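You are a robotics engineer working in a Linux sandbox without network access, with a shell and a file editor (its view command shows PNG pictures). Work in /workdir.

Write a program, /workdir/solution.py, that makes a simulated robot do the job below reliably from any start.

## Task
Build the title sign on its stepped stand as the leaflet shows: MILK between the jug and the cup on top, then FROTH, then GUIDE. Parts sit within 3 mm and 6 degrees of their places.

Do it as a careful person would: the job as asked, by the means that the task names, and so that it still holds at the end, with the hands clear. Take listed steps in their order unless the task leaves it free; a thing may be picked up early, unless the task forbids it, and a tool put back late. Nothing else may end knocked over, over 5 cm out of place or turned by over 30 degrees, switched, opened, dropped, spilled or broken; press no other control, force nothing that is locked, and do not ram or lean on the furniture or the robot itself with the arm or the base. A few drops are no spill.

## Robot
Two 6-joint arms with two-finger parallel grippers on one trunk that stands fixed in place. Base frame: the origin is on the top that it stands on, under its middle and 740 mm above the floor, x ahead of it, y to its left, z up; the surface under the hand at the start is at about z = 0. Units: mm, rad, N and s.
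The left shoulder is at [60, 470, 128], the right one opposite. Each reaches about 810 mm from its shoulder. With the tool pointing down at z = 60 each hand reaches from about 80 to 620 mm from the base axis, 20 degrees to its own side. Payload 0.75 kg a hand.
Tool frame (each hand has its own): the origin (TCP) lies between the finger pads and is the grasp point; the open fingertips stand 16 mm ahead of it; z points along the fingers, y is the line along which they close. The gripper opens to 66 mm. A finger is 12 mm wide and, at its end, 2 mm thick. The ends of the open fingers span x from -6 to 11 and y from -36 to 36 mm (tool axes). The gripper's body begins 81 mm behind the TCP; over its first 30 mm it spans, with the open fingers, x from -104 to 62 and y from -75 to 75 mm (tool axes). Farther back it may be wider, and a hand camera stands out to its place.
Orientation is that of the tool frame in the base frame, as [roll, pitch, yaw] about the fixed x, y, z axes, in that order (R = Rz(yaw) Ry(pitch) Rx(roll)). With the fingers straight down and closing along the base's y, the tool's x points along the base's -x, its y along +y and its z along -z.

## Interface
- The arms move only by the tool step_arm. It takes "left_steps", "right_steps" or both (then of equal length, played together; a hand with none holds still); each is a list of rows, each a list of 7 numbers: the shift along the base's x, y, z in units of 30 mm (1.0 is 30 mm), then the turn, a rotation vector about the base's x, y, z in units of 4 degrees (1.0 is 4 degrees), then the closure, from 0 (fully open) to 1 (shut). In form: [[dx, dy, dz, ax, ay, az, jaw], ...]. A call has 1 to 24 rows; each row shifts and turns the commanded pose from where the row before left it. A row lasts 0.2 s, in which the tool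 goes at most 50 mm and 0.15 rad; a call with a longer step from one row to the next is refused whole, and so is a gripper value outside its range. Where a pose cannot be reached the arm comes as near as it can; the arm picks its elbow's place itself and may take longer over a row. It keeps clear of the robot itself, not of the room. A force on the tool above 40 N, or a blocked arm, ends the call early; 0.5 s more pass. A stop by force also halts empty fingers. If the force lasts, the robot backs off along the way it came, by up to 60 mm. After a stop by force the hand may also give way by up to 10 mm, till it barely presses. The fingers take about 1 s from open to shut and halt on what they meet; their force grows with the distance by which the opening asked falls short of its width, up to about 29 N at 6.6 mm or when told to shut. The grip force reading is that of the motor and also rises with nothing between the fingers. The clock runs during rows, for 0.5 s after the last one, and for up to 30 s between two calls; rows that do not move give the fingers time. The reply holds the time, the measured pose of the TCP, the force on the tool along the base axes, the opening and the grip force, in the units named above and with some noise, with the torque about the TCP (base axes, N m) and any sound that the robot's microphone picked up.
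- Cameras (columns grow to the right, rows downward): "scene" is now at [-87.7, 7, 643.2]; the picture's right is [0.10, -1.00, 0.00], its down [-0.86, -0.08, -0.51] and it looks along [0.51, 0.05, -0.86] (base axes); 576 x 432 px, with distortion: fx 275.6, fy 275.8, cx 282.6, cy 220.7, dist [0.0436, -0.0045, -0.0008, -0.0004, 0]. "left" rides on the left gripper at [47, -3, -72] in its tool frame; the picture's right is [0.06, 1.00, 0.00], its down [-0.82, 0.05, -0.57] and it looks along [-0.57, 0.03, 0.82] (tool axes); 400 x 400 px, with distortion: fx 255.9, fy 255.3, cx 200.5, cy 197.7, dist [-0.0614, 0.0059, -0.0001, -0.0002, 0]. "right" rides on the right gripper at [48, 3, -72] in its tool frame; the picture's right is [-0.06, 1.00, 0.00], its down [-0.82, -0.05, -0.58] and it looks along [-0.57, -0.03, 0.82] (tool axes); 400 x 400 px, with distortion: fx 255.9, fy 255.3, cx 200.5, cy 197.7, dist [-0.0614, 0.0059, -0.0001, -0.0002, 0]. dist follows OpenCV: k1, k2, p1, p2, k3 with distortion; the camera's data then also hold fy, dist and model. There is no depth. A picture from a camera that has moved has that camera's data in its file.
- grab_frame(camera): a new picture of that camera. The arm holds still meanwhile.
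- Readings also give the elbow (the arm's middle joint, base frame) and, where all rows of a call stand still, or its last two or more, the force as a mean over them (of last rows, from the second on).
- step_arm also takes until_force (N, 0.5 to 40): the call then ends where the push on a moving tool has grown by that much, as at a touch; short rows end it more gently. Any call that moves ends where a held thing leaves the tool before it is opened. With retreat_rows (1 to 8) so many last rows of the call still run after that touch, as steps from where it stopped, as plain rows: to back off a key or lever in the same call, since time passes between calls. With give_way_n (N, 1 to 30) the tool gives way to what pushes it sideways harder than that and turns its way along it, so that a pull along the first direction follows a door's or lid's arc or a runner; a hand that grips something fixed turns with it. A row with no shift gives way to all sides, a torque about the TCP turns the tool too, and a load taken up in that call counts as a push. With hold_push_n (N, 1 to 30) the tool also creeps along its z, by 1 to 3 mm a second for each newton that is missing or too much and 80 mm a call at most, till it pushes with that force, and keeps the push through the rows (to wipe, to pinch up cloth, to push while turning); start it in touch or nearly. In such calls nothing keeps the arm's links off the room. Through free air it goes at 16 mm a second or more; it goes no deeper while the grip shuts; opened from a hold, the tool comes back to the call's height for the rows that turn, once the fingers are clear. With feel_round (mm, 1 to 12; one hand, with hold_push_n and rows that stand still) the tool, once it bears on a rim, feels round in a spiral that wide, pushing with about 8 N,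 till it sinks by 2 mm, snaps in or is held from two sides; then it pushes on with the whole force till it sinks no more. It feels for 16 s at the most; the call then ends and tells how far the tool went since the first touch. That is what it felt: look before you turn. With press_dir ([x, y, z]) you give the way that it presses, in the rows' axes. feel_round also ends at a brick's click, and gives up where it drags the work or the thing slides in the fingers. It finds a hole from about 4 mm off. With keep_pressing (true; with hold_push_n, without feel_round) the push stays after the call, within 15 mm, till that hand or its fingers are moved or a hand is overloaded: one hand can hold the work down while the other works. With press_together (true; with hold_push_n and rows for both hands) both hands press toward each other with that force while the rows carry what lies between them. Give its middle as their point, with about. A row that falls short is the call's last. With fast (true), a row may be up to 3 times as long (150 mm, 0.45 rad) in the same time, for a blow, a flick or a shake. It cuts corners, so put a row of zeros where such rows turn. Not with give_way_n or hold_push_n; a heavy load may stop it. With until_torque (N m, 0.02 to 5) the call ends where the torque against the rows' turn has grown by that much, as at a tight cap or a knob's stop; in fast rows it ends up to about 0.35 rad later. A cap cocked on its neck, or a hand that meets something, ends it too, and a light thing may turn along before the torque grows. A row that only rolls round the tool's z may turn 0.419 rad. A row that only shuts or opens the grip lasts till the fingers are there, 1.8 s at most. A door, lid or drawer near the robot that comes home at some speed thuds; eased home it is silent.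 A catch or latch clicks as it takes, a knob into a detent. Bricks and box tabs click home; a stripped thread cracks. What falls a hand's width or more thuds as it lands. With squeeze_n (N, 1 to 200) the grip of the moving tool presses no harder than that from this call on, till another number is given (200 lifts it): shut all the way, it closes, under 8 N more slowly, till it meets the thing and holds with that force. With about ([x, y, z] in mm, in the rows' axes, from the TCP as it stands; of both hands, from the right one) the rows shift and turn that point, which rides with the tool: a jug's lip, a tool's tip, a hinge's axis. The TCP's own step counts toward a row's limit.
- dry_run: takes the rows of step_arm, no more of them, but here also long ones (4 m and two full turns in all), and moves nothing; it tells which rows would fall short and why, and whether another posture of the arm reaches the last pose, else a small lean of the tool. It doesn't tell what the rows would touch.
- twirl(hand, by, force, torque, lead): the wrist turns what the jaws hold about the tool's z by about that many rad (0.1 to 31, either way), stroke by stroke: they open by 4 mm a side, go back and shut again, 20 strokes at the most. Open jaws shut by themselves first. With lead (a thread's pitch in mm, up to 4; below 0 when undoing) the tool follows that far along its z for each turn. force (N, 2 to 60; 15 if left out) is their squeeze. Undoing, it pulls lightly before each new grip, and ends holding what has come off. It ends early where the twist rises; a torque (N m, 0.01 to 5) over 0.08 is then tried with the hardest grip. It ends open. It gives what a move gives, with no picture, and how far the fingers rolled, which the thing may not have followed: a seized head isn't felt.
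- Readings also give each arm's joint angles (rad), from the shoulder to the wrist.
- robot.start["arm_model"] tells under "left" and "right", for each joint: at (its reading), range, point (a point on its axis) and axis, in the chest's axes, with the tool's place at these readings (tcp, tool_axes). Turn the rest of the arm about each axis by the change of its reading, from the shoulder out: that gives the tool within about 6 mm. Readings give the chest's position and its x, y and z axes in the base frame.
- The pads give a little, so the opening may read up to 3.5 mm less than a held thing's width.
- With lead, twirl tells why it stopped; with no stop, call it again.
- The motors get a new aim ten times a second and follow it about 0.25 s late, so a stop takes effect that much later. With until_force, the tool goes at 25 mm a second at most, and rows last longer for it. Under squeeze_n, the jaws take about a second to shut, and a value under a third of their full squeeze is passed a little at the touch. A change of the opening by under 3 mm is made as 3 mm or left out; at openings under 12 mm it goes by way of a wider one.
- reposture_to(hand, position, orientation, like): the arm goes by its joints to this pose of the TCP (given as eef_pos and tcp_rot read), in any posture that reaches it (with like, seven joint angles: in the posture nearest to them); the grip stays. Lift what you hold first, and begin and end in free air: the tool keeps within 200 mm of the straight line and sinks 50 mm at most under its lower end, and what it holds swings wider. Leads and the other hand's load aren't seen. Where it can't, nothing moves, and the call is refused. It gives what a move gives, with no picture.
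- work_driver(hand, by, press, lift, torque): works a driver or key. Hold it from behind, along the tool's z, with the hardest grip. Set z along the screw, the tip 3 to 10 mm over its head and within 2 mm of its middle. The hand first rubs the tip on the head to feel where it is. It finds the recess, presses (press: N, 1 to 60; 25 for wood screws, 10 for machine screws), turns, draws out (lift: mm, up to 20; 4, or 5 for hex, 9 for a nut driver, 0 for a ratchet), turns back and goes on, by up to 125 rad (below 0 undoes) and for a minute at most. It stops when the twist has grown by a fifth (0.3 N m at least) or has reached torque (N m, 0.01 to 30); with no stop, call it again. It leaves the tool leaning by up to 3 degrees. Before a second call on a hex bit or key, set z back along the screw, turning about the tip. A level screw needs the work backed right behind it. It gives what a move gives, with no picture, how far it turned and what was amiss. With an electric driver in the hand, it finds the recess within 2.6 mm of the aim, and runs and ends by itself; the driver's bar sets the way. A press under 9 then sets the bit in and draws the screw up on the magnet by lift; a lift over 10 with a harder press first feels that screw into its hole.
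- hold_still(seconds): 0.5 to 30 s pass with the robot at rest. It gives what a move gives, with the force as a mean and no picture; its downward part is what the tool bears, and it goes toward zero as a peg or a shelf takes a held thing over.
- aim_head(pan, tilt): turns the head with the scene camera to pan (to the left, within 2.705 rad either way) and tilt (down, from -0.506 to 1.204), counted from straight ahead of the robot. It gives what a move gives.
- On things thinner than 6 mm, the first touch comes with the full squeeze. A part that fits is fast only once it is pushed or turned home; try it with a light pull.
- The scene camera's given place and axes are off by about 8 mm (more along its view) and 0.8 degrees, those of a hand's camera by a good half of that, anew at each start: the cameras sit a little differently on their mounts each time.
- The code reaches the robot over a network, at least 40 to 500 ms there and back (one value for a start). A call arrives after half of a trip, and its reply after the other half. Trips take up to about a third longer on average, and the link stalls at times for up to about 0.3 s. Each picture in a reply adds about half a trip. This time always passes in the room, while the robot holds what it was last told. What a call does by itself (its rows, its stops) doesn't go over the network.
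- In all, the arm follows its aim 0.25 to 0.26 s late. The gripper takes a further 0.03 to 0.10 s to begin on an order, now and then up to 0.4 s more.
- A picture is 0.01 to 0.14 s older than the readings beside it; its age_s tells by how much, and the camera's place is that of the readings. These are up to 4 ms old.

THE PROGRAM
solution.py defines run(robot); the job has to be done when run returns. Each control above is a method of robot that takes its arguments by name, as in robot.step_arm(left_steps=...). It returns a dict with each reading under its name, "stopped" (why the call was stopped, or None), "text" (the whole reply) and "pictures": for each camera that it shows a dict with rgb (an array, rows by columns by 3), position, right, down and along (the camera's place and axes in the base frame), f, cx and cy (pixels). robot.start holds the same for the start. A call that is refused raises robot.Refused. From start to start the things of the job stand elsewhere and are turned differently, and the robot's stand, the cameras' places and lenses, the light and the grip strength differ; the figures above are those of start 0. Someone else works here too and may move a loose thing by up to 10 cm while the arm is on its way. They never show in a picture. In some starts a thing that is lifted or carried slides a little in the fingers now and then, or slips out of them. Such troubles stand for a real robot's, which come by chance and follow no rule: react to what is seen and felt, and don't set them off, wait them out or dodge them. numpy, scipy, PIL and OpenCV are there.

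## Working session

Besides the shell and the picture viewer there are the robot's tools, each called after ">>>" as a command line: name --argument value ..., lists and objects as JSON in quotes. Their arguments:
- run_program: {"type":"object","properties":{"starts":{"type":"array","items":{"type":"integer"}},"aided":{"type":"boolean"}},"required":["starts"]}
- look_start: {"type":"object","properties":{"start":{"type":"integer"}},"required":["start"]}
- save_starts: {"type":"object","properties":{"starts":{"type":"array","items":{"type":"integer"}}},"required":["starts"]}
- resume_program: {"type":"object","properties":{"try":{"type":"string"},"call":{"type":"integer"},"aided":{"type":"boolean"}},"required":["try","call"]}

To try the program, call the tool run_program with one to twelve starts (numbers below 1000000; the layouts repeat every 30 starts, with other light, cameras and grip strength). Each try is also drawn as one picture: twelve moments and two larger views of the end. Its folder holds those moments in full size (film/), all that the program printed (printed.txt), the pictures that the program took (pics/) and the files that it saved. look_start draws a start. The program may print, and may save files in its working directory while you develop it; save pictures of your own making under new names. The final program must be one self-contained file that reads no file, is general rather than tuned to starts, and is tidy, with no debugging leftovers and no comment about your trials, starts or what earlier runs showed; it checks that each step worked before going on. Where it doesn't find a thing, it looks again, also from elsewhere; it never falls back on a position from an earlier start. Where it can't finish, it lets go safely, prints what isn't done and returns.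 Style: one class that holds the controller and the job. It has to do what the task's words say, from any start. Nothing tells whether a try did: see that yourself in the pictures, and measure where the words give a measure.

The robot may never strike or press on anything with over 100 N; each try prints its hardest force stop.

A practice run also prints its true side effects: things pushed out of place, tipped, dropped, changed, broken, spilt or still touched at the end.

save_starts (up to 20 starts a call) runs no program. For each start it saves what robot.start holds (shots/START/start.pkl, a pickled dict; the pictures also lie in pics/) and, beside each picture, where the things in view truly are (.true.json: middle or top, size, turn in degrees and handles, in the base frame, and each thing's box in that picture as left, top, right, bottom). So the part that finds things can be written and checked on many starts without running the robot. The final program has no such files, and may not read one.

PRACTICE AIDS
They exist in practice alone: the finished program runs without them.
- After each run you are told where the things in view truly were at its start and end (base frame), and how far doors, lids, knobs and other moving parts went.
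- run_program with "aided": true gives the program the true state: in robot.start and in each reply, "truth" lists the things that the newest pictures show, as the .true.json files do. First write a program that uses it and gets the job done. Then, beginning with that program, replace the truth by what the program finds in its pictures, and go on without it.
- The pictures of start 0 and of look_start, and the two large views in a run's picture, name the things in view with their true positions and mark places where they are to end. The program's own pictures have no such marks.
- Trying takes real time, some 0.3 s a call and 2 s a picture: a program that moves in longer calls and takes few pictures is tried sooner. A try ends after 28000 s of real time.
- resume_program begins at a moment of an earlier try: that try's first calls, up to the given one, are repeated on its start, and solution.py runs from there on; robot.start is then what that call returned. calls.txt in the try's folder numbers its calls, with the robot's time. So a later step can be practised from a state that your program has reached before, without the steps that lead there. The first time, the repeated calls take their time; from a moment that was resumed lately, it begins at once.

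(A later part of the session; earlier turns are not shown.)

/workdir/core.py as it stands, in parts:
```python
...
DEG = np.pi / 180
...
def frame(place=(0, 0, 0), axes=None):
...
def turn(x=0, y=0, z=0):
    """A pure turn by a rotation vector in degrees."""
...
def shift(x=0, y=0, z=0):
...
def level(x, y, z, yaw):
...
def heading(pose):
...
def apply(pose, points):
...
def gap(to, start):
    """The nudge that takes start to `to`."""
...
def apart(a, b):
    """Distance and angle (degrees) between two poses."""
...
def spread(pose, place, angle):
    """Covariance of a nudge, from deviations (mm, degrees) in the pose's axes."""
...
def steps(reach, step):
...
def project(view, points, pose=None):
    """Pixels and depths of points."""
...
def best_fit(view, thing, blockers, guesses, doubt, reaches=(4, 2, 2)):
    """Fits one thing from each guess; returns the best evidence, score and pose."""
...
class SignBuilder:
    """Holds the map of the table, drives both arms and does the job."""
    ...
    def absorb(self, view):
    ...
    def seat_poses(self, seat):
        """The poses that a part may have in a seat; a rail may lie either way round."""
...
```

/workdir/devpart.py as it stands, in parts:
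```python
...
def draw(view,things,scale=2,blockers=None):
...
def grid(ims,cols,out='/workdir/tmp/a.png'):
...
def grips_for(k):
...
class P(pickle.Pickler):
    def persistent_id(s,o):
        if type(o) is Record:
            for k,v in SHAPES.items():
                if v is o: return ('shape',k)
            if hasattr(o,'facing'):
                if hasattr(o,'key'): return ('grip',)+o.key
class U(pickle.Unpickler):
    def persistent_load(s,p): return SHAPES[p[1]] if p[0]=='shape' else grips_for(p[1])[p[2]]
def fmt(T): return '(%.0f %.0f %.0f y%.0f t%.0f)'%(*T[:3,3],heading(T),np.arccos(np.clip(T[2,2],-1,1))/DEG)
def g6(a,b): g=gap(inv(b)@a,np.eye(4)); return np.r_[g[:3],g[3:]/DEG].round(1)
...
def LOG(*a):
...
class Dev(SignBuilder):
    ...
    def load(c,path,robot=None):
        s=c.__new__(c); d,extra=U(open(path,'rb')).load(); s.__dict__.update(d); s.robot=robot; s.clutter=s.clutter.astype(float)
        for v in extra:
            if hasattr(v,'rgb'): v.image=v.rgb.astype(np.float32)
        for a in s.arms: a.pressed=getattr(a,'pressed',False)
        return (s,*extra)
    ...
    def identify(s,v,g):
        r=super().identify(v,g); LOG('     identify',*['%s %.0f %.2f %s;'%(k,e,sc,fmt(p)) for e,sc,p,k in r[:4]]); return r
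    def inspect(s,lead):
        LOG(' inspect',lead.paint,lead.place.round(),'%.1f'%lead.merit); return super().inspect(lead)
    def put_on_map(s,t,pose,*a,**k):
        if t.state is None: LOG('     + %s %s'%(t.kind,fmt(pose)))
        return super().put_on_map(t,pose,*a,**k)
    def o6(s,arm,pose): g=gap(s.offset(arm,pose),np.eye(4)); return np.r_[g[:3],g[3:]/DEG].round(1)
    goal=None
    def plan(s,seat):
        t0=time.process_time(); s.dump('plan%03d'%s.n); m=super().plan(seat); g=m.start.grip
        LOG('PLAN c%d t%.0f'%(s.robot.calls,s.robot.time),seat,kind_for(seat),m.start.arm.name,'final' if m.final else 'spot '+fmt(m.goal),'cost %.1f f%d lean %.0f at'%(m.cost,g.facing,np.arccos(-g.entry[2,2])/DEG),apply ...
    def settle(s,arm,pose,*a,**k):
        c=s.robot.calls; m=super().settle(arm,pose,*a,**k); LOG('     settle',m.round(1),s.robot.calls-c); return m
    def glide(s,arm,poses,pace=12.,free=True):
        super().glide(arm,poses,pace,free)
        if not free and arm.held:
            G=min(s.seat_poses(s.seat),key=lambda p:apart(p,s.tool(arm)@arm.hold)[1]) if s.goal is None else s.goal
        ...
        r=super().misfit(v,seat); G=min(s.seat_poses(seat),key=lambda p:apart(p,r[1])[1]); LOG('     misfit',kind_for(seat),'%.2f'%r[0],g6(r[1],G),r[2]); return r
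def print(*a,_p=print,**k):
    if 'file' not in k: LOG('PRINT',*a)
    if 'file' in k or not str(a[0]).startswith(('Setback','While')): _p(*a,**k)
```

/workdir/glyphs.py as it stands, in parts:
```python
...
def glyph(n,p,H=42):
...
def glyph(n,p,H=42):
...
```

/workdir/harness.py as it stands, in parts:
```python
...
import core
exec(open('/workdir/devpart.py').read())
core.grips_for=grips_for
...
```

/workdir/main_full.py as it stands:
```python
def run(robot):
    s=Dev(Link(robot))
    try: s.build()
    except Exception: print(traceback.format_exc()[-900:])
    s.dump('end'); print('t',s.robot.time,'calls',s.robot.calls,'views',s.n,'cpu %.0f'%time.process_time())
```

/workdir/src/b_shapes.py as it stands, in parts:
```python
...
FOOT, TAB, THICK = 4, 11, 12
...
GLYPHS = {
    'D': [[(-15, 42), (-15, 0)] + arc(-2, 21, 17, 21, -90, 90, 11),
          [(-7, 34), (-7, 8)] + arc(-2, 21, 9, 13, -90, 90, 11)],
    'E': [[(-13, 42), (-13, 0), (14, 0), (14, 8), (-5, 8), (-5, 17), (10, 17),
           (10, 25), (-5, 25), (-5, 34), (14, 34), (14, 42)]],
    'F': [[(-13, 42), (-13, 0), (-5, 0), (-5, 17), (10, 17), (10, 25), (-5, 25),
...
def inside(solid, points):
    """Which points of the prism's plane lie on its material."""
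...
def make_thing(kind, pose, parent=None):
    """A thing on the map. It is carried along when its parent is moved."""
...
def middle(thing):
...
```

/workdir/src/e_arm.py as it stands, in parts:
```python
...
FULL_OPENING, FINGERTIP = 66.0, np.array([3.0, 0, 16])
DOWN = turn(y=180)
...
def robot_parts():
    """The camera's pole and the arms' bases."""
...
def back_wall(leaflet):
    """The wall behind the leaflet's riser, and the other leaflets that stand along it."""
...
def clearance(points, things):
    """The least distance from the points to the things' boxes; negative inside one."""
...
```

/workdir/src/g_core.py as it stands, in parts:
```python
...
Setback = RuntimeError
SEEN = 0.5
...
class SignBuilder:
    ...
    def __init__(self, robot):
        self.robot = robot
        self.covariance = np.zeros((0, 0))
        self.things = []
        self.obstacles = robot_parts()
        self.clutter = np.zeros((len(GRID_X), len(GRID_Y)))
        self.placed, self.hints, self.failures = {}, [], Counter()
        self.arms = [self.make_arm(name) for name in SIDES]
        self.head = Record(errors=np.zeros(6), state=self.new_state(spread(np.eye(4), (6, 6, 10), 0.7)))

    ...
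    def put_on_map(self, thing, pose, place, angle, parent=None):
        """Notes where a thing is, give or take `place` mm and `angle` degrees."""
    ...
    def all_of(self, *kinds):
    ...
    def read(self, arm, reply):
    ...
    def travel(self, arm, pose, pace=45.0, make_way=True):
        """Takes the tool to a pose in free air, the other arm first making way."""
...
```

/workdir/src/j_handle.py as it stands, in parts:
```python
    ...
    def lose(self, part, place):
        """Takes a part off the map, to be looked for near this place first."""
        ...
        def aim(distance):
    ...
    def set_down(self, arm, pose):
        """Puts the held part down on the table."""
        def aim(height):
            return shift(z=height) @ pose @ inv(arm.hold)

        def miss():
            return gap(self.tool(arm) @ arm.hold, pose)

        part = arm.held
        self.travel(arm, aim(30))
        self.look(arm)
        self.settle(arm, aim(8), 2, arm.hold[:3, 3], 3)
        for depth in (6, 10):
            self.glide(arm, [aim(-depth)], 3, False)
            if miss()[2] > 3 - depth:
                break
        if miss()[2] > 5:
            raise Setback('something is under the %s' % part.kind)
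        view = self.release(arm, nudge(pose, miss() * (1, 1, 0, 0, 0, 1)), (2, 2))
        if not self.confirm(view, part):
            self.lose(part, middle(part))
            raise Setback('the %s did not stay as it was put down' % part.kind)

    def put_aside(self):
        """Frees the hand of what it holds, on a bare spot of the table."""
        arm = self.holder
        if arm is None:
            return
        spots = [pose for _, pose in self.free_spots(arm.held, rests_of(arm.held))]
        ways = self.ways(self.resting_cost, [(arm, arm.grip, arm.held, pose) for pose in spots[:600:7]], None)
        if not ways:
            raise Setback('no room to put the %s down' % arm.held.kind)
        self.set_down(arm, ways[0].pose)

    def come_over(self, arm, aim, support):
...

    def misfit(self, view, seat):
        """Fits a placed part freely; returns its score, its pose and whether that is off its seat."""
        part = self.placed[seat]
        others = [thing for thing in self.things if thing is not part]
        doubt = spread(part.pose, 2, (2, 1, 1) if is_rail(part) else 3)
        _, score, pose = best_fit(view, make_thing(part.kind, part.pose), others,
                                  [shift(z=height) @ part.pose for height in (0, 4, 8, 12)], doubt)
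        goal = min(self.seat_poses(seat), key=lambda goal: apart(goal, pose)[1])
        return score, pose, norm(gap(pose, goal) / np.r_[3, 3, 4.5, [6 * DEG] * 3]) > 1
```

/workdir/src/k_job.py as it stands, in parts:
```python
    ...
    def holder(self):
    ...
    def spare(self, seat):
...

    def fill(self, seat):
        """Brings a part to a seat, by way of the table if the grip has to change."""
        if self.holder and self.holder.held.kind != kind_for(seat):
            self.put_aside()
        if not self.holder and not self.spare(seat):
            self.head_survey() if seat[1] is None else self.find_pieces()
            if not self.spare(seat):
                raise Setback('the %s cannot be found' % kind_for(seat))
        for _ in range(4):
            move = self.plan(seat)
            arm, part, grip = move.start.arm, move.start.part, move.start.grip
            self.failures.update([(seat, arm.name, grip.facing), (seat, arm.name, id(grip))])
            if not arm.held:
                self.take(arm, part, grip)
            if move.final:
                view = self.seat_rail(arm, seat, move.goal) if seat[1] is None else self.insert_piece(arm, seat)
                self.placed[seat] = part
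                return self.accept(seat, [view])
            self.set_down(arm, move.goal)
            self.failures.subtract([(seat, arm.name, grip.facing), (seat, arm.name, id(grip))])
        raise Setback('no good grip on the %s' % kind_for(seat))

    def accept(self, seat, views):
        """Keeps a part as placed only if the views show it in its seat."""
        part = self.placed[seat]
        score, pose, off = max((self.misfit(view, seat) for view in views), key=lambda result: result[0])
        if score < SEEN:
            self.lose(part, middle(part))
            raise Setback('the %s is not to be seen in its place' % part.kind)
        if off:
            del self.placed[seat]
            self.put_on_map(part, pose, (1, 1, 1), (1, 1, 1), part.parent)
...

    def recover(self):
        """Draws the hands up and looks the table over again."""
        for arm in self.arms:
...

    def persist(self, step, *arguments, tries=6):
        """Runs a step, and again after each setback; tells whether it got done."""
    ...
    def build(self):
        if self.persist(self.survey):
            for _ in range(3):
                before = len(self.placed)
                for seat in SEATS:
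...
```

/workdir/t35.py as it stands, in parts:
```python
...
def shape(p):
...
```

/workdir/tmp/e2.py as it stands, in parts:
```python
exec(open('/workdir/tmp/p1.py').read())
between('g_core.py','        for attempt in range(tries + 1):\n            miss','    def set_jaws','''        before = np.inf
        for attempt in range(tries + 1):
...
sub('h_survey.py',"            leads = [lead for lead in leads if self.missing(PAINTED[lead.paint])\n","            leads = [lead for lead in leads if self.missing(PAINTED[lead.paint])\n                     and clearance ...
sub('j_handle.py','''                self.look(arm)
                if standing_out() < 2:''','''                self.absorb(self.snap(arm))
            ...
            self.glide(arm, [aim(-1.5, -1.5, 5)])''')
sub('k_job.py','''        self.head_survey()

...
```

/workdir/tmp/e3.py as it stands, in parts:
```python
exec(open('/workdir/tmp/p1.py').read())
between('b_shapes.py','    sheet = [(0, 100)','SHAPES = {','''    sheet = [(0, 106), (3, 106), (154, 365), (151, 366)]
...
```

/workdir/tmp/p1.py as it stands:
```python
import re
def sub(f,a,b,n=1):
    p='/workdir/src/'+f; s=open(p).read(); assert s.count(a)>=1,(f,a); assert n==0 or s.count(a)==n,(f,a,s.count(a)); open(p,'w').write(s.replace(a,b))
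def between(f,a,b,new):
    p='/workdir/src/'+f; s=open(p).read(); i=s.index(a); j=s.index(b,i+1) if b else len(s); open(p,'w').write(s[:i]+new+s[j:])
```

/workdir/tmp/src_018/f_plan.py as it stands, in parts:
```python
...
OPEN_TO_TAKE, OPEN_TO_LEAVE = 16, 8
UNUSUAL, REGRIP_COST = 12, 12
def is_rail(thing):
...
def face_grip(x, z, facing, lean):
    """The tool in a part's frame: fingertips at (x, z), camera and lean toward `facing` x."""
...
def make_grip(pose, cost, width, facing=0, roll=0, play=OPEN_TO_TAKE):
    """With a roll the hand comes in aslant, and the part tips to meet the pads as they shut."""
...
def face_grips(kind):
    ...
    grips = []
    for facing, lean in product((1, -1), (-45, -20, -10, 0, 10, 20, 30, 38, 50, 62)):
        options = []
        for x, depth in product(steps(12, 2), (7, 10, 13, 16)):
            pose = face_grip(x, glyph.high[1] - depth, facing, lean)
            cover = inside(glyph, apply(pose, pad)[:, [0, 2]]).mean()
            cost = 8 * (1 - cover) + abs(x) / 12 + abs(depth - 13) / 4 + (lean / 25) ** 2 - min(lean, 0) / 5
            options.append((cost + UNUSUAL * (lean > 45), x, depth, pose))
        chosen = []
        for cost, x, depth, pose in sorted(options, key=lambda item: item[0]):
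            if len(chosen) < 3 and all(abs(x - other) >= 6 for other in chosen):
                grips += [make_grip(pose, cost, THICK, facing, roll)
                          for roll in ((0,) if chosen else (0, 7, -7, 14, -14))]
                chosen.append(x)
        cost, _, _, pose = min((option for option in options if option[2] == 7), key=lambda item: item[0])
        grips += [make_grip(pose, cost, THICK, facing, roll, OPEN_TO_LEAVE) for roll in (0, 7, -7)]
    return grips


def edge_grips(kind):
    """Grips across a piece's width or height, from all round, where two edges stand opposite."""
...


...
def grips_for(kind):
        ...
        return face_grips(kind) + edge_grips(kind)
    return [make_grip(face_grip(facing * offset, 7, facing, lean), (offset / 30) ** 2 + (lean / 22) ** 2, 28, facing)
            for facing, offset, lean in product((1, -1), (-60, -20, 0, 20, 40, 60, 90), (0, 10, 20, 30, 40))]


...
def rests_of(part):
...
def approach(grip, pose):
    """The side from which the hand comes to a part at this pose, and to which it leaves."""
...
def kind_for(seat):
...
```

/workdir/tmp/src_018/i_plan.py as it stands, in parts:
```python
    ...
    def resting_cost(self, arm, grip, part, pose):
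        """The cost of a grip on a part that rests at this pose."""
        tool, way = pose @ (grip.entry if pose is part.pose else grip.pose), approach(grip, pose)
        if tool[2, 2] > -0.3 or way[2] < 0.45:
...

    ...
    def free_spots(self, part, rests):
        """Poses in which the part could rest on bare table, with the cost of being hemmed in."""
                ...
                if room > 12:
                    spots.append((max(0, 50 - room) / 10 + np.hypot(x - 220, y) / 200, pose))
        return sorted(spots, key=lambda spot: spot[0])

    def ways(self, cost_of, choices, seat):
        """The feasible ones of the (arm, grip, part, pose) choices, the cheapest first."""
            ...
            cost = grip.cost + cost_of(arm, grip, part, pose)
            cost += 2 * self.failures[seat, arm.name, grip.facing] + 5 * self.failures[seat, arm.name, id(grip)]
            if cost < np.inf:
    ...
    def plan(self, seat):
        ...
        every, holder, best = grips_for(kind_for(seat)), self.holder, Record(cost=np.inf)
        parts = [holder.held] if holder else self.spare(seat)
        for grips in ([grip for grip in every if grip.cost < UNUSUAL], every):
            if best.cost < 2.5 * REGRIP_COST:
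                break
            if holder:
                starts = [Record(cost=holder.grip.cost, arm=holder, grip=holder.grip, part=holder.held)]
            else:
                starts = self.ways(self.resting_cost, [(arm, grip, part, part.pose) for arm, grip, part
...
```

```bash
cd /workdir && for r in 016_start11 018_start28 018_start10; do echo == $r; grep -n -B7 -A1 "left the tool\|slipped out" runs/$r/log.txt | cut -c1-170 | head -14; done; python hj.py '018_start1[01]'; python hj.py '018_start2[78]'; python hj.py '016*'
```

```text
== 016_start11
348-     held 0.75 [ 1.4 -0.  -3.3  0.1 -2.1  0. ]
349-     confirm stand 0.48 -> 0.48
350-PRINT Setback: the stand is not where it was
351-  view 115 h head_survey c506 t627 sc 0.69 [-0.1 -0.  -0.3 -0.  -0.   0. ] low:
352-  view 116 h head_survey c508 t629 sc 0.65 [-0.1  0.1  0.2 -0.   0.1 -0. ] low: leaflet 0.47/325
353-  view 117 h head_survey c510 t632 sc 0.67 [ 0.1 -0.4  0.3  0.1 -0.1  0.1] low:
354-PLAN c510 t632 (1, 2) O right final cost 0.0 f1 lean 10 at [ 6.  0. 33.] cpu 0.0
355:STOP call 511 stopped in row 15 (right hand): the held thing left the tool; the commanded pose is now the measured one
356:PRINT Setback: the part slipped out of the fingers
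357-  view 118 h head_survey c515 t643 sc 0.69 [-0.  -0.1 -0.3 -0.  -0.   0. ] low:
== 018_start28
113-     confirm rail6 0.87 -> 0.87 own 0.87
114-     settle [-0.1  0.1 -0. ] 1
115-  view 37 r take c106 t225 sc 0.78 [ 0.1 -0.3  0.2  0.   0.   0.1] low:
116-     confirm rail6 0.83 -> 0.83 own 0.83
117-     settle [0.  0.2 3.8] 0
118-     settle [-0.3 -0.7  0.6] 1
119-     shut 27.1
120:STOP call 109 stopped in row 7 (right hand): the held thing left the tool; the commanded pose is now the measured one
121:PRINT Setback: the part slipped out of the fingers
122-  view 38 h head_survey c113 t240 sc 0.72 [-0.2  0.1  0.2 -0.   0.  -0. ] low:
== 018_start10
start10 rail6@43c(0,-4,-0° .77) cup@91c(3,-2,-0° .47) F@122t(-13,5,21° .72) F@255r(-14,-2,8° .26) F@262r(-12,5,4° .37) F@263r(-13,-6,19° .48) F@380r(1,5,-6° .41) F@381r(0,8,-2° .47)
start11 OP@158i(-4,2,4° .68) T@174c(2,-9,-2° .81) H@189c(-1,-2,3° .78) U@205c(2,-2,-3° .83)
start27 jug@85c(-0,-5,0° .78) I@146c(-0,-3,-0° .66) GP@173c(2,2,-4° .65) GP@202c(3,2,-6° .62) GP@217c(-7,0,10° .65)
start28 DROP rail6@37 K@85c(1,-2,-2° .72) F@148c(-10,4,15° .68) GP@208i(-8,1,14° .60) G@209c(6,0,-11° .67) GP@210c(-6,-0,8° .69) GP@211c(-2,1,5° .71) G@216c(-0,-4,1° .76) E@223c(-2,-4,2° .82)
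start0 GP@223c(-8,1,12° .78)
start1 LP@60c(5,2,-8° .75)
start11 rail5@34c(-1,-4,4° .79) K@77c(-2,-2,4° .79) jug@89c(-1,-6,-4° .77) jug@91c(2,-3,-4° .81) O@114c(1,-3,-2° .75) DROP O@117 R@255c(-5,-9,7° .71) T@272c(0,-4,-0° .75) T@287c(1,-4,-0° .78) F@315c(-3,-7,5° .78) H@325s(2,-4,-4° .86) H@350c(-2,-2,3° .76) EP@392i(5,0,-6° .76)
```

```bash
cd /workdir && for n in 0 1 2 4 7 11 12 23 27 28; do echo -n "$n: "; awk '/view .* review/{r=1} /PLAN/{r=0} r&&/misfit/{print}' runs/018_start$n/log.txt | grep True | awk '$3>0.5' | sed 's/ *misfit //; s/  */ /g' | head -7 | tr '\n' ';'; echo; done; grep -h "PRINT.*\(sit right\|not to be seen\)" runs/018_start{1,4,7}/log.txt | sort | uniq -c; grep -n "view .* review" runs/018_start4/log.txt | head -4 | cut -c1-130
```

```text
0: 
1: M 0.63 [ 0.5 0.2 9. -0.7 -0.2 -0.2] True;
2: I 0.78 [-0.4 -1.1 4.4 1.3 -1.3 -0.5] True;
4: I 0.77 [ 2.1 -1. 4. 0.2 0.8 0.2] True;I 0.84 [ 1.3 -1.3 4. 0.5 0.3 0.1] True;D 0.76 [ 0.9 -1.2 3.9 0.3 0.4 0.2] True;G 0.78 [ 1.8 -1.2 3.4 0.2 1.6 -1.5] True;U 0.75 [-0.4 -1.1 4.2 1.5 -0.3 -0.3] True;I 0.78 [ 1.4 -0.9 3.8 0.2 0.7 -0. ] True;I 0.79 [ 0.9 -1.4 4.1 0.5 0.3 -0. ] True;
7: I 0.84 [ 1.3 -0.9 3.8 0.2 0.8 0.5] True;U 0.74 [-0.4 -0.6 4.2 0.8 -1.1 -0.8] True;I 0.84 [-1.1 -1.1 3.8 0.2 -0.8 -0.5] True;I 0.82 [ 1.2 -1.5 3.5 -0.1 0.5 0.2] True;O 0.78 [ 1.1 -2. 3. -0.1 1.2 -0.6] True;U 0.73 [-0.6 -0.9 4.4 0.8 -1.5 -0.4] True;E 0.86 [ 0.7 -0.9 4.1 0.9 0.5 0.1] True;
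11: K 0.59 [-0.4 0.1 12.2 -1.3 -1. -0.8] True;U 0.73 [-0.1 -1.1 4.2 1.1 -0.5 -0.2] True;
12: I 0.77 [-1.2 -0.7 4. 0.3 -0.7 -0.5] True;U 0.74 [-0.3 -0.7 4.3 1.1 -1.1 -0.2] True;
23: I 0.85 [ 1.1 -1.6 3.5 0.3 0.4 0.3] True;
27: U 0.75 [-0.4 -0.8 4.3 1.3 -1.1 -0.3] True;
28: 
      1 PRINT Setback: the D does not sit right
      1 PRINT Setback: the E does not sit right
      4 PRINT Setback: the G does not sit right
      3 PRINT Setback: the I does not sit right
988:  view 289 l review c1142 t1922 sc 0.82 [ 0.1 -0.2 -0.1  0.2  0.  -0.1] low:
989:  view 290 l review c1144 t1924 sc 0.84 [ 0.2 -0.2  0.1  0.1  0.  -0.1] low:
990:  view 291 r review c1147 t1933 sc 0.77 [-0.1  0.2 -0.1  0.1 -0.1  0.1] low:
991:  view 292 r review c1149 t1935 sc 0.80 [-0.3  0.3 -0.1  0.  -0.   0.1] low:
```

```bash
cd /workdir && cat > t37.py <<'EOF'
from harness import *
os.chdir('/workdir/tmp')
P_=lambda *a: sys.stdout.write(' '.join(map(str,a))+'\n')
ims=[]
for i in (289,290,291,292):
    s,v=Dev.load('/workdir/runs/018_start4/v%03d.pkl'%i); SignBuilder.absorb(s,v)
    for seat in ((2,1),(2,2),(2,3)):
        part=s.placed[seat]; others=[t for t in s.things if t is not part]; o=[]
        for h in (0,4):
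            e,sc,p=best_fit(v,make_thing(part.kind,part.pose),others,[shift(z=h)@part.pose],spread(part.pose,2,3)); o+=['%.0f %.2f'%(e,sc),g6(p,s.seat_poses(seat)[0])[:3]]
        P_(i,part.kind,g6(part.pose,s.seat_poses(seat)[0])[:3],*o)
    P_('rail',g6(s.placed[2,None].pose,min(s.seat_poses((2,None)),key=lambda p:apart(p,s.placed[2,None].pose)[1])))
    if i in (290,292):
        c=399-project(v,middle(s.placed[2,2]))[0]; im=draw(v,s.things,5); x,y=(c*5).astype(int); ims.append(im[max(y-250,0):max(y-250,0)+500,x-320:x+320])
grid(ims,2)
EOF
python t37.py
```

```text
289 U [ 0.3 -0.5  0.8] 68 0.78 [-0.  -0.8  1.4] 37 0.60 [-0.  -0.6  3.2]
289 I [0.3 0.  0.9] 60 0.80 [-0.2 -0.3  1.7] 3 0.41 [0.4 0.1 4.6]
289 D [-0.3 -0.4  0.9] 52 0.76 [-0.6 -0.7  1.5] 11 0.47 [-0.7 -0.5  4.2]
rail [ 0.4 -0.   0.1  0.4  0.  -0. ]
290 U [ 0.2 -0.4  0.8] 20 0.75 [ 0.1 -0.2  1.4] 20 0.74 [-0.1 -1.   3.7]
290 I [ 0.2 -0.   0.9] 31 0.75 [-0.1 -0.5  1.8] 33 0.78 [-0.7 -1.2  3.6]
290 D [-0.4 -0.4  0.9] 60 0.80 [-1.  -0.8  2.1] 36 0.63 [-1.  -0.5  3.6]
rail [ 0.4 -0.1  0.3  0.4 -0.  -0. ]
291 U [ 0.3 -0.4  0.7] 50 0.75 [ 0.5 -0.7  1.3] 9 0.45 [ 0.3 -0.6  5.2]
291 I [0.4 0.  0.8] 47 0.74 [ 0.8 -0.3  1.7] 51 0.77 [ 1.9 -1.   4. ]
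291 D [-0.2 -0.3  0.9] 55 0.76 [ 0.3 -0.7  1.9] 56 0.76 [ 0.8 -1.3  3.9]
rail [ 0.7 -0.2  0.4  0.4  0.   0. ]
292 U [ 0.4 -0.5  0.8] 64 0.82 [ 0.7 -1.   1.7] 66 0.82 [ 1.3 -1.5  3. ]
292 I [ 0.4 -0.1  0.8] 35 0.83 [ 0.7 -0.5  2.3] 36 0.84 [ 1.3 -1.3  4. ]
292 D [-0.2 -0.2  0.9] 19 0.83 [-0.2  0.2  1.5] 19 0.83 [-0.3 -1.2  3.9]
rail [ 0.7 -0.2  0.5  0.4  0.   0. ]Traceback (most recent call last):
  File "/workdir/t37.py", line 15, in <module>
    grid(ims,2)
    ~~~~^^^^^^^
  File "<string>", line 15, in grid
    return _nx.concatenate(arrs, 1, dtype=dtype, casting=casting)
           ~~~~~~~~~~~~~~~^^^^^^^^^^^^^^^^^^^^^^^^^^^^^^^^^^^^^^^
ValueError: all the input array dimensions except for the concatenation axis must match exactly, but along dimension 0, the array at index 0 has size 299 and the array at index 1 has size 284
```

View /workdir/tmp/a.png

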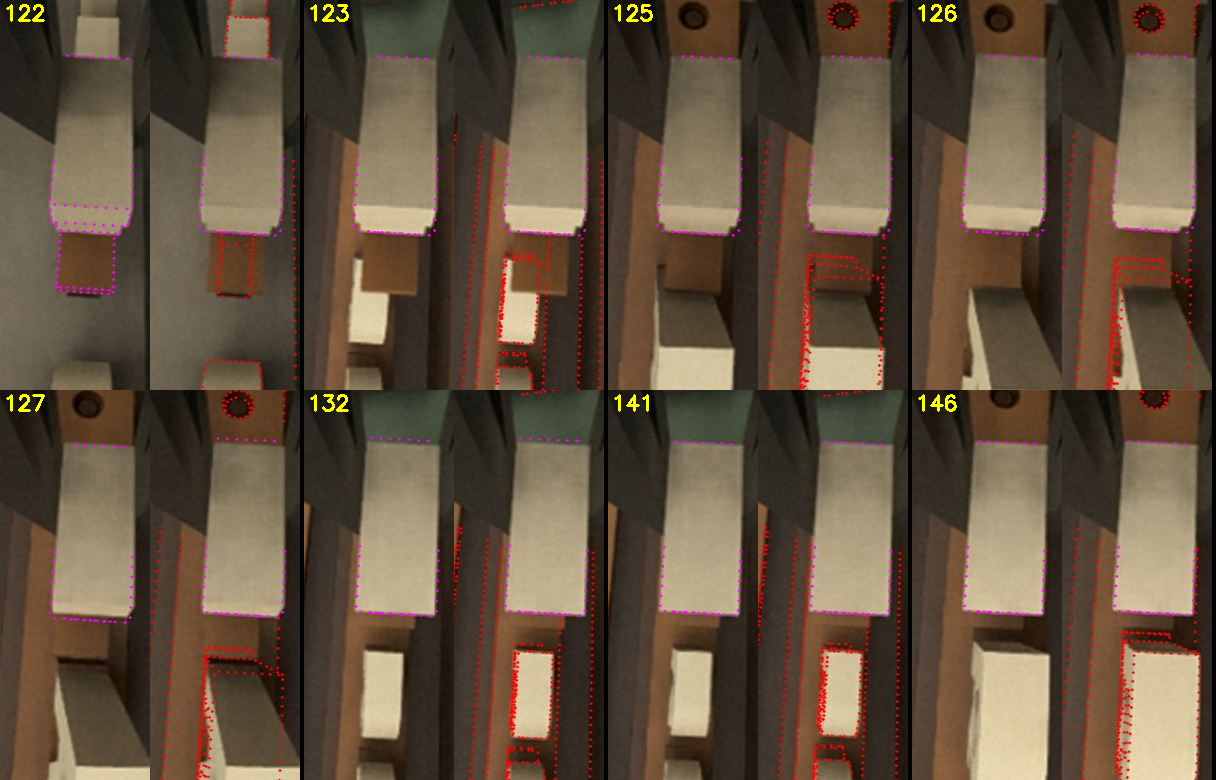

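```bash
cd /workdir && cat > tmp/e4.py <<'EOF'
exec(open('/workdir/tmp/p1.py').read())
between('j_handle.py','    def misfit',None,'''    def judge(self, seat, views):
        """The pose of a placed part that the views support best, its seat being given the benefit."""
        part = self.placed[seat]
        others = [thing for thing in self.things if thing is not part]
        copy, rail = make_thing(part.kind, part.pose), is_rail(part)
        goal = min(self.seat_poses(seat), key=lambda pose: apart(pose, part.pose)[1])

        def support(pose):
            results = [best_fit(view, copy, others, [pose], spread(pose, 1, 0.4 if rail else 2)) for view in views]
            return Record(pose=pose, evidence=sum(result[0] for result in results if np.isfinite(result[0])),
                          score=max(result[1] for result in results), seated=pose is goal)

        best = support(goal)
        best.evidence += 10 + 0.2 * abs(best.evidence)
        for view, height in product(views, (0, 4, 8, 12)):
            _, score, pose = best_fit(view, copy, others, [shift(z=height) @ goal],
                                      spread(goal, 2, (2, 1, 1) if rail else 3))
            if score > SEEN and norm(gap(pose, goal) / np.repeat((3, 6 * DEG), 3)) > 1:
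                best = max(best, support(pose), key=lambda result: result.evidence)
        return best

''')
between('k_job.py','        score, pose, off = max','    def recover','''        verdict = self.judge(seat, views)
        if verdict.score < SEEN:
            self.lose(part, middle(part))
            raise Setback('the %s is not to be seen in its place' % part.kind)
        if not verdict.seated:
            del self.placed[seat]
            self.put_on_map(part, verdict.pose, (1, 1, 1), (1, 1, 1), part.parent)
            raise Setback('the %s does not sit right' % part.kind)

''')
between('f_plan.py','    for facing, lean in product((1, -1), (-45','def edge_grips','''    for facing, lean in product((1, -1), (-45, -20, -10, 0, 10, 20, 30, 38, 50, 62)):
        options = []
        for x, depth in product(steps(12, 2), (7, 10, 13, 16, 19, 22)):
            pose = face_grip(x, glyph.high[1] - depth, facing, lean)
            bare = [1 - inside(glyph, apply(pose, pad)[:, [0, 2]] + (0, slide)).mean() for slide in (0, 5, 10)]
            cost = np.dot(bare, (8, 2, 1)) + abs(x) / 12 + abs(depth - 19) / 6 + (lean / 25) ** 2 - min(lean, 0) / 5
            options.append((cost + UNUSUAL * (lean > 45), x, depth, pose))
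        chosen = []
        for cost, x, depth, pose in sorted(options, key=lambda item: item[0]):
            if len(chosen) < 4 and all(np.hypot(x - a, depth - b) > 7 for a, b in chosen):
                grips += [make_grip(pose, cost, THICK, facing, roll)
                          for roll in ((0,) if chosen else (0, 7, -7, 14, -14))]
                chosen.append((x, depth))
        cost, _, _, pose = min((option for option in options if option[2] == 7), key=lambda item: item[0])
        grips += [make_grip(pose, cost, THICK, facing, roll, OPEN_TO_LEAVE) for roll in (0, 7, -7)]
    return grips


''')
sub('f_plan.py','face_grip(facing * offset, 7, facing, lean)','face_grip(facing * offset, 5, facing, lean)')
# the holder's grip as it truly is
sub('i_plan.py','''        parts = [holder.held] if holder else self.spare(seat)
        for grips in ([grip for grip in every if grip.cost < UNUSUAL], every):
''','''        parts = [holder.held] if holder else self.spare(seat)
        for grips in ([grip for grip in every if grip.cost < UNUSUAL], every):
''')
sub('i_plan.py','''                starts = [Record(cost=holder.grip.cost, arm=holder, grip=holder.grip, part=holder.held)]
''','''                starts = [Record(cost=0, arm=holder, grip=self.present_grip(), part=holder.held)]
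                grips = grips + [starts[0].grip]
''')
sub('i_plan.py','5 * self.failures[seat, arm.name, id(grip)]','5 * self.failures[seat, arm.name, id(grip.entry)]')
sub('k_job.py','(seat, arm.name, id(grip))','(seat, arm.name, id(grip.entry))',2)
sub('i_plan.py','    def ways(self','''    def present_grip(self):
        """The grip of the hand that holds something, as it is by now."""
        return Record(**{**vars(self.holder.grip), 'pose': inv(self.holder.hold)})

    def ways(self''')
sub('i_plan.py','tool, way = pose @ (grip.entry if pose is part.pose else grip.pose), approach(grip, pose)','tool, way = pose @ (grip.entry if pose is part.pose else grip.pose), approach(grip, pose)')
sub('j_handle.py','''        spots = [pose for _, pose in self.free_spots(arm.held, rests_of(arm.held))]
        ways = self.ways(self.resting_cost, [(arm, arm.grip, arm.held, pose) for pose in spots[:600:7]], None)
        if not ways:
            raise Setback('no room to put the %s down' % arm.held.kind)
        self.set_down(arm, ways[0].pose)
''','''        grip, spots = self.present_grip(), self.free_spots(arm.held, rests_of(arm.held))[:900]
        costs = [cost + self.resting_cost(arm, grip, arm.held, pose) for cost, pose in spots]
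        if min(costs, default=np.inf) == np.inf:
            raise Setback('no room to put the %s down' % arm.held.kind)
        self.set_down(arm, spots[np.argmin(costs)][1])
''')
sub('j_handle.py','''        part = arm.held
        self.travel(arm, aim(30))''','''        part = arm.held
        self.bad_spots.append(pose[:2, 3])
        self.travel(arm, aim(30))''')
sub('j_handle.py','''            raise Setback('the %s did not stay as it was put down' % part.kind)
''','''            raise Setback('the %s did not stay as it was put down' % part.kind)
        self.bad_spots.pop()
''')
sub('i_plan.py','''                    spots.append((max(0, 50 - room) / 10 + np.hypot(x - 220, y) / 200, pose))''','''                    tried = sum(norm(spot - (x, y)) < 60 for spot in self.bad_spots)
                    spots.append((max(0, 50 - room) / 10 + np.hypot(x - 220, y) / 200 + 10 * tried, pose))''')
sub('g_core.py','self.placed, self.hints, self.failures = {}, [], Counter()','self.placed, self.hints, self.bad_spots, self.failures = {}, [], [], Counter()')
sub('k_job.py','''    def fill(self''','''    def bring_out(self):
        """Moves loose pieces from beside the stand, where the rows would hem them in, to the open table."""
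        self.put_aside()
        for part in self.all_of(*GLYPHS):
            if part.parent is None and clearance(middle(part)[None], [self.stand]) < 50:
                choices = product(self.arms, grips_for(part.kind), [part], [part.pose])
                for way in self.ways(self.resting_cost, choices, None)[:1]:
                    self.failures[None, way.arm.name, id(way.grip.entry)] += 1
                    self.take(way.arm, part, way.grip)
                    self.put_aside()

    def fill(self''')
sub('k_job.py','''        if self.persist(self.survey):
''','''        if self.persist(self.survey):
            self.persist(self.bring_out, tries=3)
''')
EOF
python tmp/e4.py && python - <<'EOF'
s=open('/workdir/devpart.py').read()
i=s.index('    def misfit'); j=s.index('def print(')
s=s[:i]+'''    def judge(s,seat,views):
        r=super().judge(seat,views); G=min(s.seat_poses(seat),key=lambda p:apart(p,r.pose)[1])
        if len(views)==1 or not r.seated or r.score<.6: LOG('     misfit',kind_for(seat),'%.2f'%r.score,g6(r.pose,G),not r.seated)
        return r
    def take(s,arm,part,g):
        LOG('     take',part.kind,arm.name,fmt(part.pose),'w%.0f cost %.1f'%(g.width,g.cost)); return super().take(arm,part,g)
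'''+s[j:]
s=s.replace("        for a in s.arms: a.pressed","        s.bad_spots=getattr(s,'bad_spots',[])\n        for a in s.arms: a.pressed")
s=s.replace("if hasattr(o,'key'): return ('grip',)+o.key","if hasattr(o,'key') and o is grips_for(o.key[0])[o.key[1]]: return ('grip',)+o.key")
s=s.replace("grips_for(p[1])[p[2]]","grips_for(p[1])[min(p[2],len(grips_for(p[1]))-1)]")
s=s.replace("    goal=None\n","    goal=seat=None\n")
open('/workdir/devpart.py','w').write(s)
EOF
./build.sh main_full.py && cat > t38.py <<'EOF'
from harness import *
os.chdir('/workdir/tmp')
P_=lambda *a: sys.stdout.write(' '.join(map(str,a))+'\n')
R=types.SimpleNamespace(calls=0,time=0,dry_run=lambda **k:{'text':''})
import re
for st in (4,7,1,11):
    idx=[int(m) for m in re.findall(r'view (\d+) . review',open('/workdir/runs/018_start%d/log.txt'%st).read())][:4]; vs=[]
    for i in idx:
        s,v=Dev.load('/workdir/runs/018_start%d/v%03d.pkl'%(st,i),R); SignBuilder.absorb(s,v); vs.append(v)
    t0=time.time(); o=[]
    for seat in s.placed:
        if seat[1] is not None: r=SignBuilder.judge(s,seat,vs); o.append('%s%.2f%s'%(kind_for(seat),r.score,'' if r.seated else 'OFF'))
    P_(st,*o,'%.0fs'%(time.time()-t0))
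for k in GLYPHS:
    P_(k,*[tuple(apply(g.pose,FINGERTIP)[[0,2]].round().astype(int).tolist())+(round(float(g.cost),1),) for g in grips_for(k) if g.facing==1 and abs(g.entry[2,2]+np.cos(10*DEG))<1e-4 and g.entry[0,2]<0])
EOF
python t38.py
```

```text
4 I0.80 L0.88 M0.81 K0.80 jug0.80 cup0.74 O0.82 R0.85 T0.86 F0.86 H0.82 I0.78 U0.80 D0.78 G0.74 E0.73 4s
7 I0.79 L0.84 M0.80 K0.78 jug0.77 cup0.72 O0.75 R0.78 T0.80 F0.80 H0.79 I0.76 U0.83 D0.80 E0.81 4s
1 I0.82 L0.83 M0.80 K0.81 jug0.84 O0.82 R0.83 T0.86 F0.83 H0.85 I0.83 U0.84 D0.84 G0.79 E0.87 4s
11 I0.82 L0.81 M0.83 K0.81 jug0.77 O0.81 R0.84 T0.89 F0.83 H0.83 I0.86 U0.91 D0.83 G0.78 E0.82 4s
D (-12, 27, 2.9) (10, 24, 3.7) (6, 30, 4.2) (-8, 33, 4.8) (-4, 39, 18.5)
E (-10, 27, 2.7) (-6, 33, 4.7) (-2, 24, 6.0) (0, 39, 6.1) (0, 39, 18.1)
F (-10, 27, 2.7) (-6, 33, 4.7) (-2, 24, 6.0) (0, 39, 6.1) (0, 39, 18.1)
G (-12, 27, 3.3) (-8, 33, 5.1) (2, 36, 5.2) (-4, 27, 7.7) (0, 39, 18.3)
H (10, 24, 2.3) (-12, 27, 3.0) (10, 33, 4.6) (-12, 36, 5.9) (10, 39, 20.0)
I (0, 27, 2.2) (-2, 36, 3.9) (6, 36, 8.0) (-8, 30, 8.2) (0, 39, 18.1)
K (-2, 24, 2.1) (-10, 24, 2.5) (2, 30, 3.7) (-12, 33, 4.8) (8, 39, 19.8)
L (-10, 27, 2.8) (-10, 36, 5.8) (-2, 27, 10.0) (-2, 36, 11.6) (-10, 39, 20.0)
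M (10, 27, 1.1) (-12, 27, 1.3) (-2, 24, 3.3) (-12, 36, 4.7) (12, 39, 19.1)
O (-12, 27, 3.1) (10, 27, 3.4) (6, 33, 4.8) (-8, 33, 5.3) (0, 39, 18.7)
R (8, 27, 2.0) (-12, 27, 2.9) (-8, 33, 4.8) (2, 36, 4.9) (0, 39, 18.1)
T (0, 27, 2.2) (-2, 36, 3.9) (6, 36, 6.2) (-10, 36, 6.8) (0, 39, 18.1)
U (10, 27, 2.8) (-12, 27, 3.0) (10, 36, 5.8) (-12, 36, 5.9) (10, 39, 20.0)
jug (-2, 27, 0.6) (-10, 27, 2.8) (-6, 33, 2.9) (2, 33, 5.1) (-12, 39, 20.0)
cup (-2, 15, 0.4) (-10, 15, 1.1) (-6, 21, 2.7) (2, 21, 4.5) (0, 27, 18.1)
```

```bash
cd /workdir && cat > tmp/e5.py <<'EOF'
exec(open('/workdir/tmp/p1.py').read())
sub('f_plan.py',"            cost = np.dot(bare, (8, 2, 1)) + abs(x) / 12 + abs(depth - 19) / 6 + (lean / 25) ** 2 - min(lean, 0) / 5\n            options.append((cost + UNUSUAL * (lean > 45), x, depth, pose))",
"            cost = np.dot(bare, (8, 2, 1)) + abs(x - 4 * facing) / 10 + abs(depth - 19) / 6\n            options.append((cost + (lean / 25) ** 2 - min(lean, 0) / 5 + UNUSUAL * (lean > 45), x, depth, pose))")
EOF
python tmp/e5.py; ./build.sh main_full.py; cat > t39.py <<'EOF'
from harness import *
os.chdir('/workdir/tmp')
P_=lambda *a: sys.stdout.write(' '.join(map(str,a))+'\n')
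R=types.SimpleNamespace(calls=0,time=0,dry_run=lambda **k:{'text':''})
for st in (1,24,11,10,28,0,2,4,7,12,23,27):
    s,=Dev.load(sorted(glob.glob('/workdir/runs/018_start%d/plan*.pkl'%st))[0],R); L=s.all_of('leaflet')[0]; L.pose=level(L.pose[0,3]-2,L.pose[1,3],0,heading(L.pose))
    s.obstacles=robot_parts()+[back_wall(L)]
    for p in s.all_of(*GLYPHS):
        if p.parent is None:
            w=s.ways(s.resting_cost,product(s.arms,grips_for(p.kind),[p],[p.pose]),None); d=clearance(middle(p)[None],[s.stand])
            if d<70 or not w or w[0].cost>9: P_(st,p.kind,fmt(p.pose),'d%.0f'%d,len(w),*['%.0f/w%.0f/%s'%(x.cost,x.grip.width,(p.pose@x.grip.entry)[:3,2].round(1)) for x in w[:2]])
EOF
python t39.py
```

```text
1 cup (513 -278 11 y-103 t0) d40 0
1 R (416 -506 11 y-136 t0) d100 255 72/w12/[-0.1 -0.1 -1. ] 73/w12/[-0.  0. -1.]
24 cup (382 -187 11 y-127 t0) d100 12 10/w12/[ 0.3  0.5 -0.8] 18/w12/[ 0.2  0.6 -0.8]
24 R (292 -340 6 y3 t90) d100 60 13/w34/[-0. -0. -1.] 13/w34/[-0. -0. -1.]
11 cup (450 -257 6 y77 t90) d89 0
28 cup (586 -247 12 y173 t1) d100 20 13/w34/[ 0.1  0.5 -0.9] 14/w34/[ 0.1  0.7 -0.7]
0 cup (291 -191 12 y61 t0) d61 164 0/w12/[-0.  0. -1.] 0/w12/[ 0.1  0.2 -1. ]
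4 cup (493 -282 11 y25 t0) d56 13 5/w12/[ 0.5  0.2 -0.9] 6/w12/[ 0.5  0.2 -0.9]
4 jug (181 -385 11 y25 t1) d100 54 11/w12/[-0.2 -0.1 -1. ] 12/w12/[-0.  0. -1.]
7 jug (327 -528 11 y-131 t0) d100 228 72/w12/[-0.  0. -1.] 72/w12/[-0.  0. -1.]
12 jug (506 -287 11 y-35 t0) d67 14 15/w12/[ 0.4 -0.  -0.9] 16/w12/[ 0.3 -0.1 -0.9]
23 R (439 -473 6 y132 t90) d100 58 95/w34/[-0.2 -0.2 -1. ] 95/w34/[-0.2 -0.2 -1. ]
```

```bash
cd /workdir && cat > t40.py <<'EOF'
from harness import *
os.chdir('/workdir/tmp')
P_=lambda *a: sys.stdout.write(' '.join(map(str,a))+'\n')
R=types.SimpleNamespace(calls=0,time=0,dry_run=lambda **k:{'text':''})
def rough_grips(part):
    glyph, grips = part.shape.prisms[0], []
    for yaw, roll, lean in product(range(0, 360, 10), steps(30, 7.5), steps(50, 10)):
        axes = inv(frame(axes=part.pose[:3, :3])) @ turn(z=yaw) @ turn(x=roll) @ turn(y=lean) @ DOWN
        askew = (np.arccos(np.abs(axes[:3, 1]).clip(0, 1)) / DEG / (22, 36, 22)).min()
        for depth in (4, -5) if askew < 1 else ():
            pose = shift(z=glyph.high[1] / 2) @ axes @ shift(z=depth) @ frame(-FINGERTIP)
            x, y, z = (apply(inv(pose), part.shape.points) - FINGERTIP).T
            between = y[(z < 2) & (np.abs(x) < 7 - 0.37 * z)]
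            if z.min() < -8 and len(between) and np.ptp(between) < FULL_OPENING - 8:
                pose = pose @ shift(y=between.min() + np.ptp(between) / 2)
                grips.append(make_grip(pose, 2 * UNUSUAL + 10 * askew ** 2 - depth / 3, np.ptp(between), play=8))
    return grips
for st,kinds in ((1,['cup']),(11,['cup']),(24,['cup']),(12,['jug'])):
    s,=Dev.load(sorted(glob.glob('/workdir/runs/018_start%d/plan*.pkl'%st))[0],R); L=s.all_of('leaflet')[0]; L.pose=level(L.pose[0,3]-2,L.pose[1,3],0,heading(L.pose))
    s.obstacles=robot_parts()+[back_wall(L)]
    for empty in (0,1):
      if empty: s.things=[t for t in s.things if t.parent is None]
      for p in s.all_of(*kinds):
        t0=time.time(); G=rough_grips(p); w=s.ways(s.resting_cost,product(s.arms,G,[p],[p.pose]),None)
        P_(st,p.kind,len(G),len(w),'%.0fs'%(time.time()-t0),*['%.0f(%.0f)/w%.0f/z%s y%s'%(x.cost,x.grip.cost,x.grip.width,(p.pose@x.grip.entry)[:3,2].round(1),x.grip.entry[:3,1].round(1)) for x in w[:2]])
EOF
python t40.py
```

```text
1 cup 3212 1 6s 63(45)/w37/z[ 0.3  0.2 -0.9] y[ 0.9  0.2 -0.3]
1 cup 3212 4 6s 55(45)/w37/z[ 0.5  0.2 -0.8] y[ 0.9  0.2 -0.3] 57(45)/w37/z[ 0.5  0.2 -0.8] y[-0.9 -0.2  0.3]
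11 cup 1312 8 3s 40(39)/w33/z[ 0.4  0.1 -0.9] y[-1.   0.1 -0.1] 41(39)/w33/z[ 0.4  0.1 -0.9] y[ 1.  -0.1  0.1]
11 cup 1312 72 3s 39(39)/w33/z[ 0.4  0.1 -0.9] y[-1.   0.1 -0.1] 40(39)/w33/z[ 0.5  0.  -0.9] y[-1.   0.1 -0.1]
24 cup 3212 346 9s 36(36)/w16/z[ 0.2  0.5 -0.9] y[-0.1  1.  -0.1] 37(35)/w15/z[ 0.2  0.5 -0.9] y[ 0.1  1.  -0.1]
24 cup 3212 408 9s 36(36)/w16/z[ 0.2  0.5 -0.9] y[-0.1  1.  -0.1] 37(35)/w15/z[ 0.2  0.5 -0.9] y[ 0.1  1.  -0.1]
12 jug 3300 226 7s 39(38)/w25/z[ 0.4  0.1 -0.9] y[ 0.3 -0.9 -0.3] 40(38)/w25/z[ 0.5  0.  -0.8] y[-0.3  0.9  0.3]
12 jug 3300 242 7s 39(38)/w25/z[ 0.4  0.1 -0.9] y[ 0.3 -0.9 -0.3] 40(38)/w25/z[ 0.5  0.  -0.8] y[-0.3  0.9  0.3]
```

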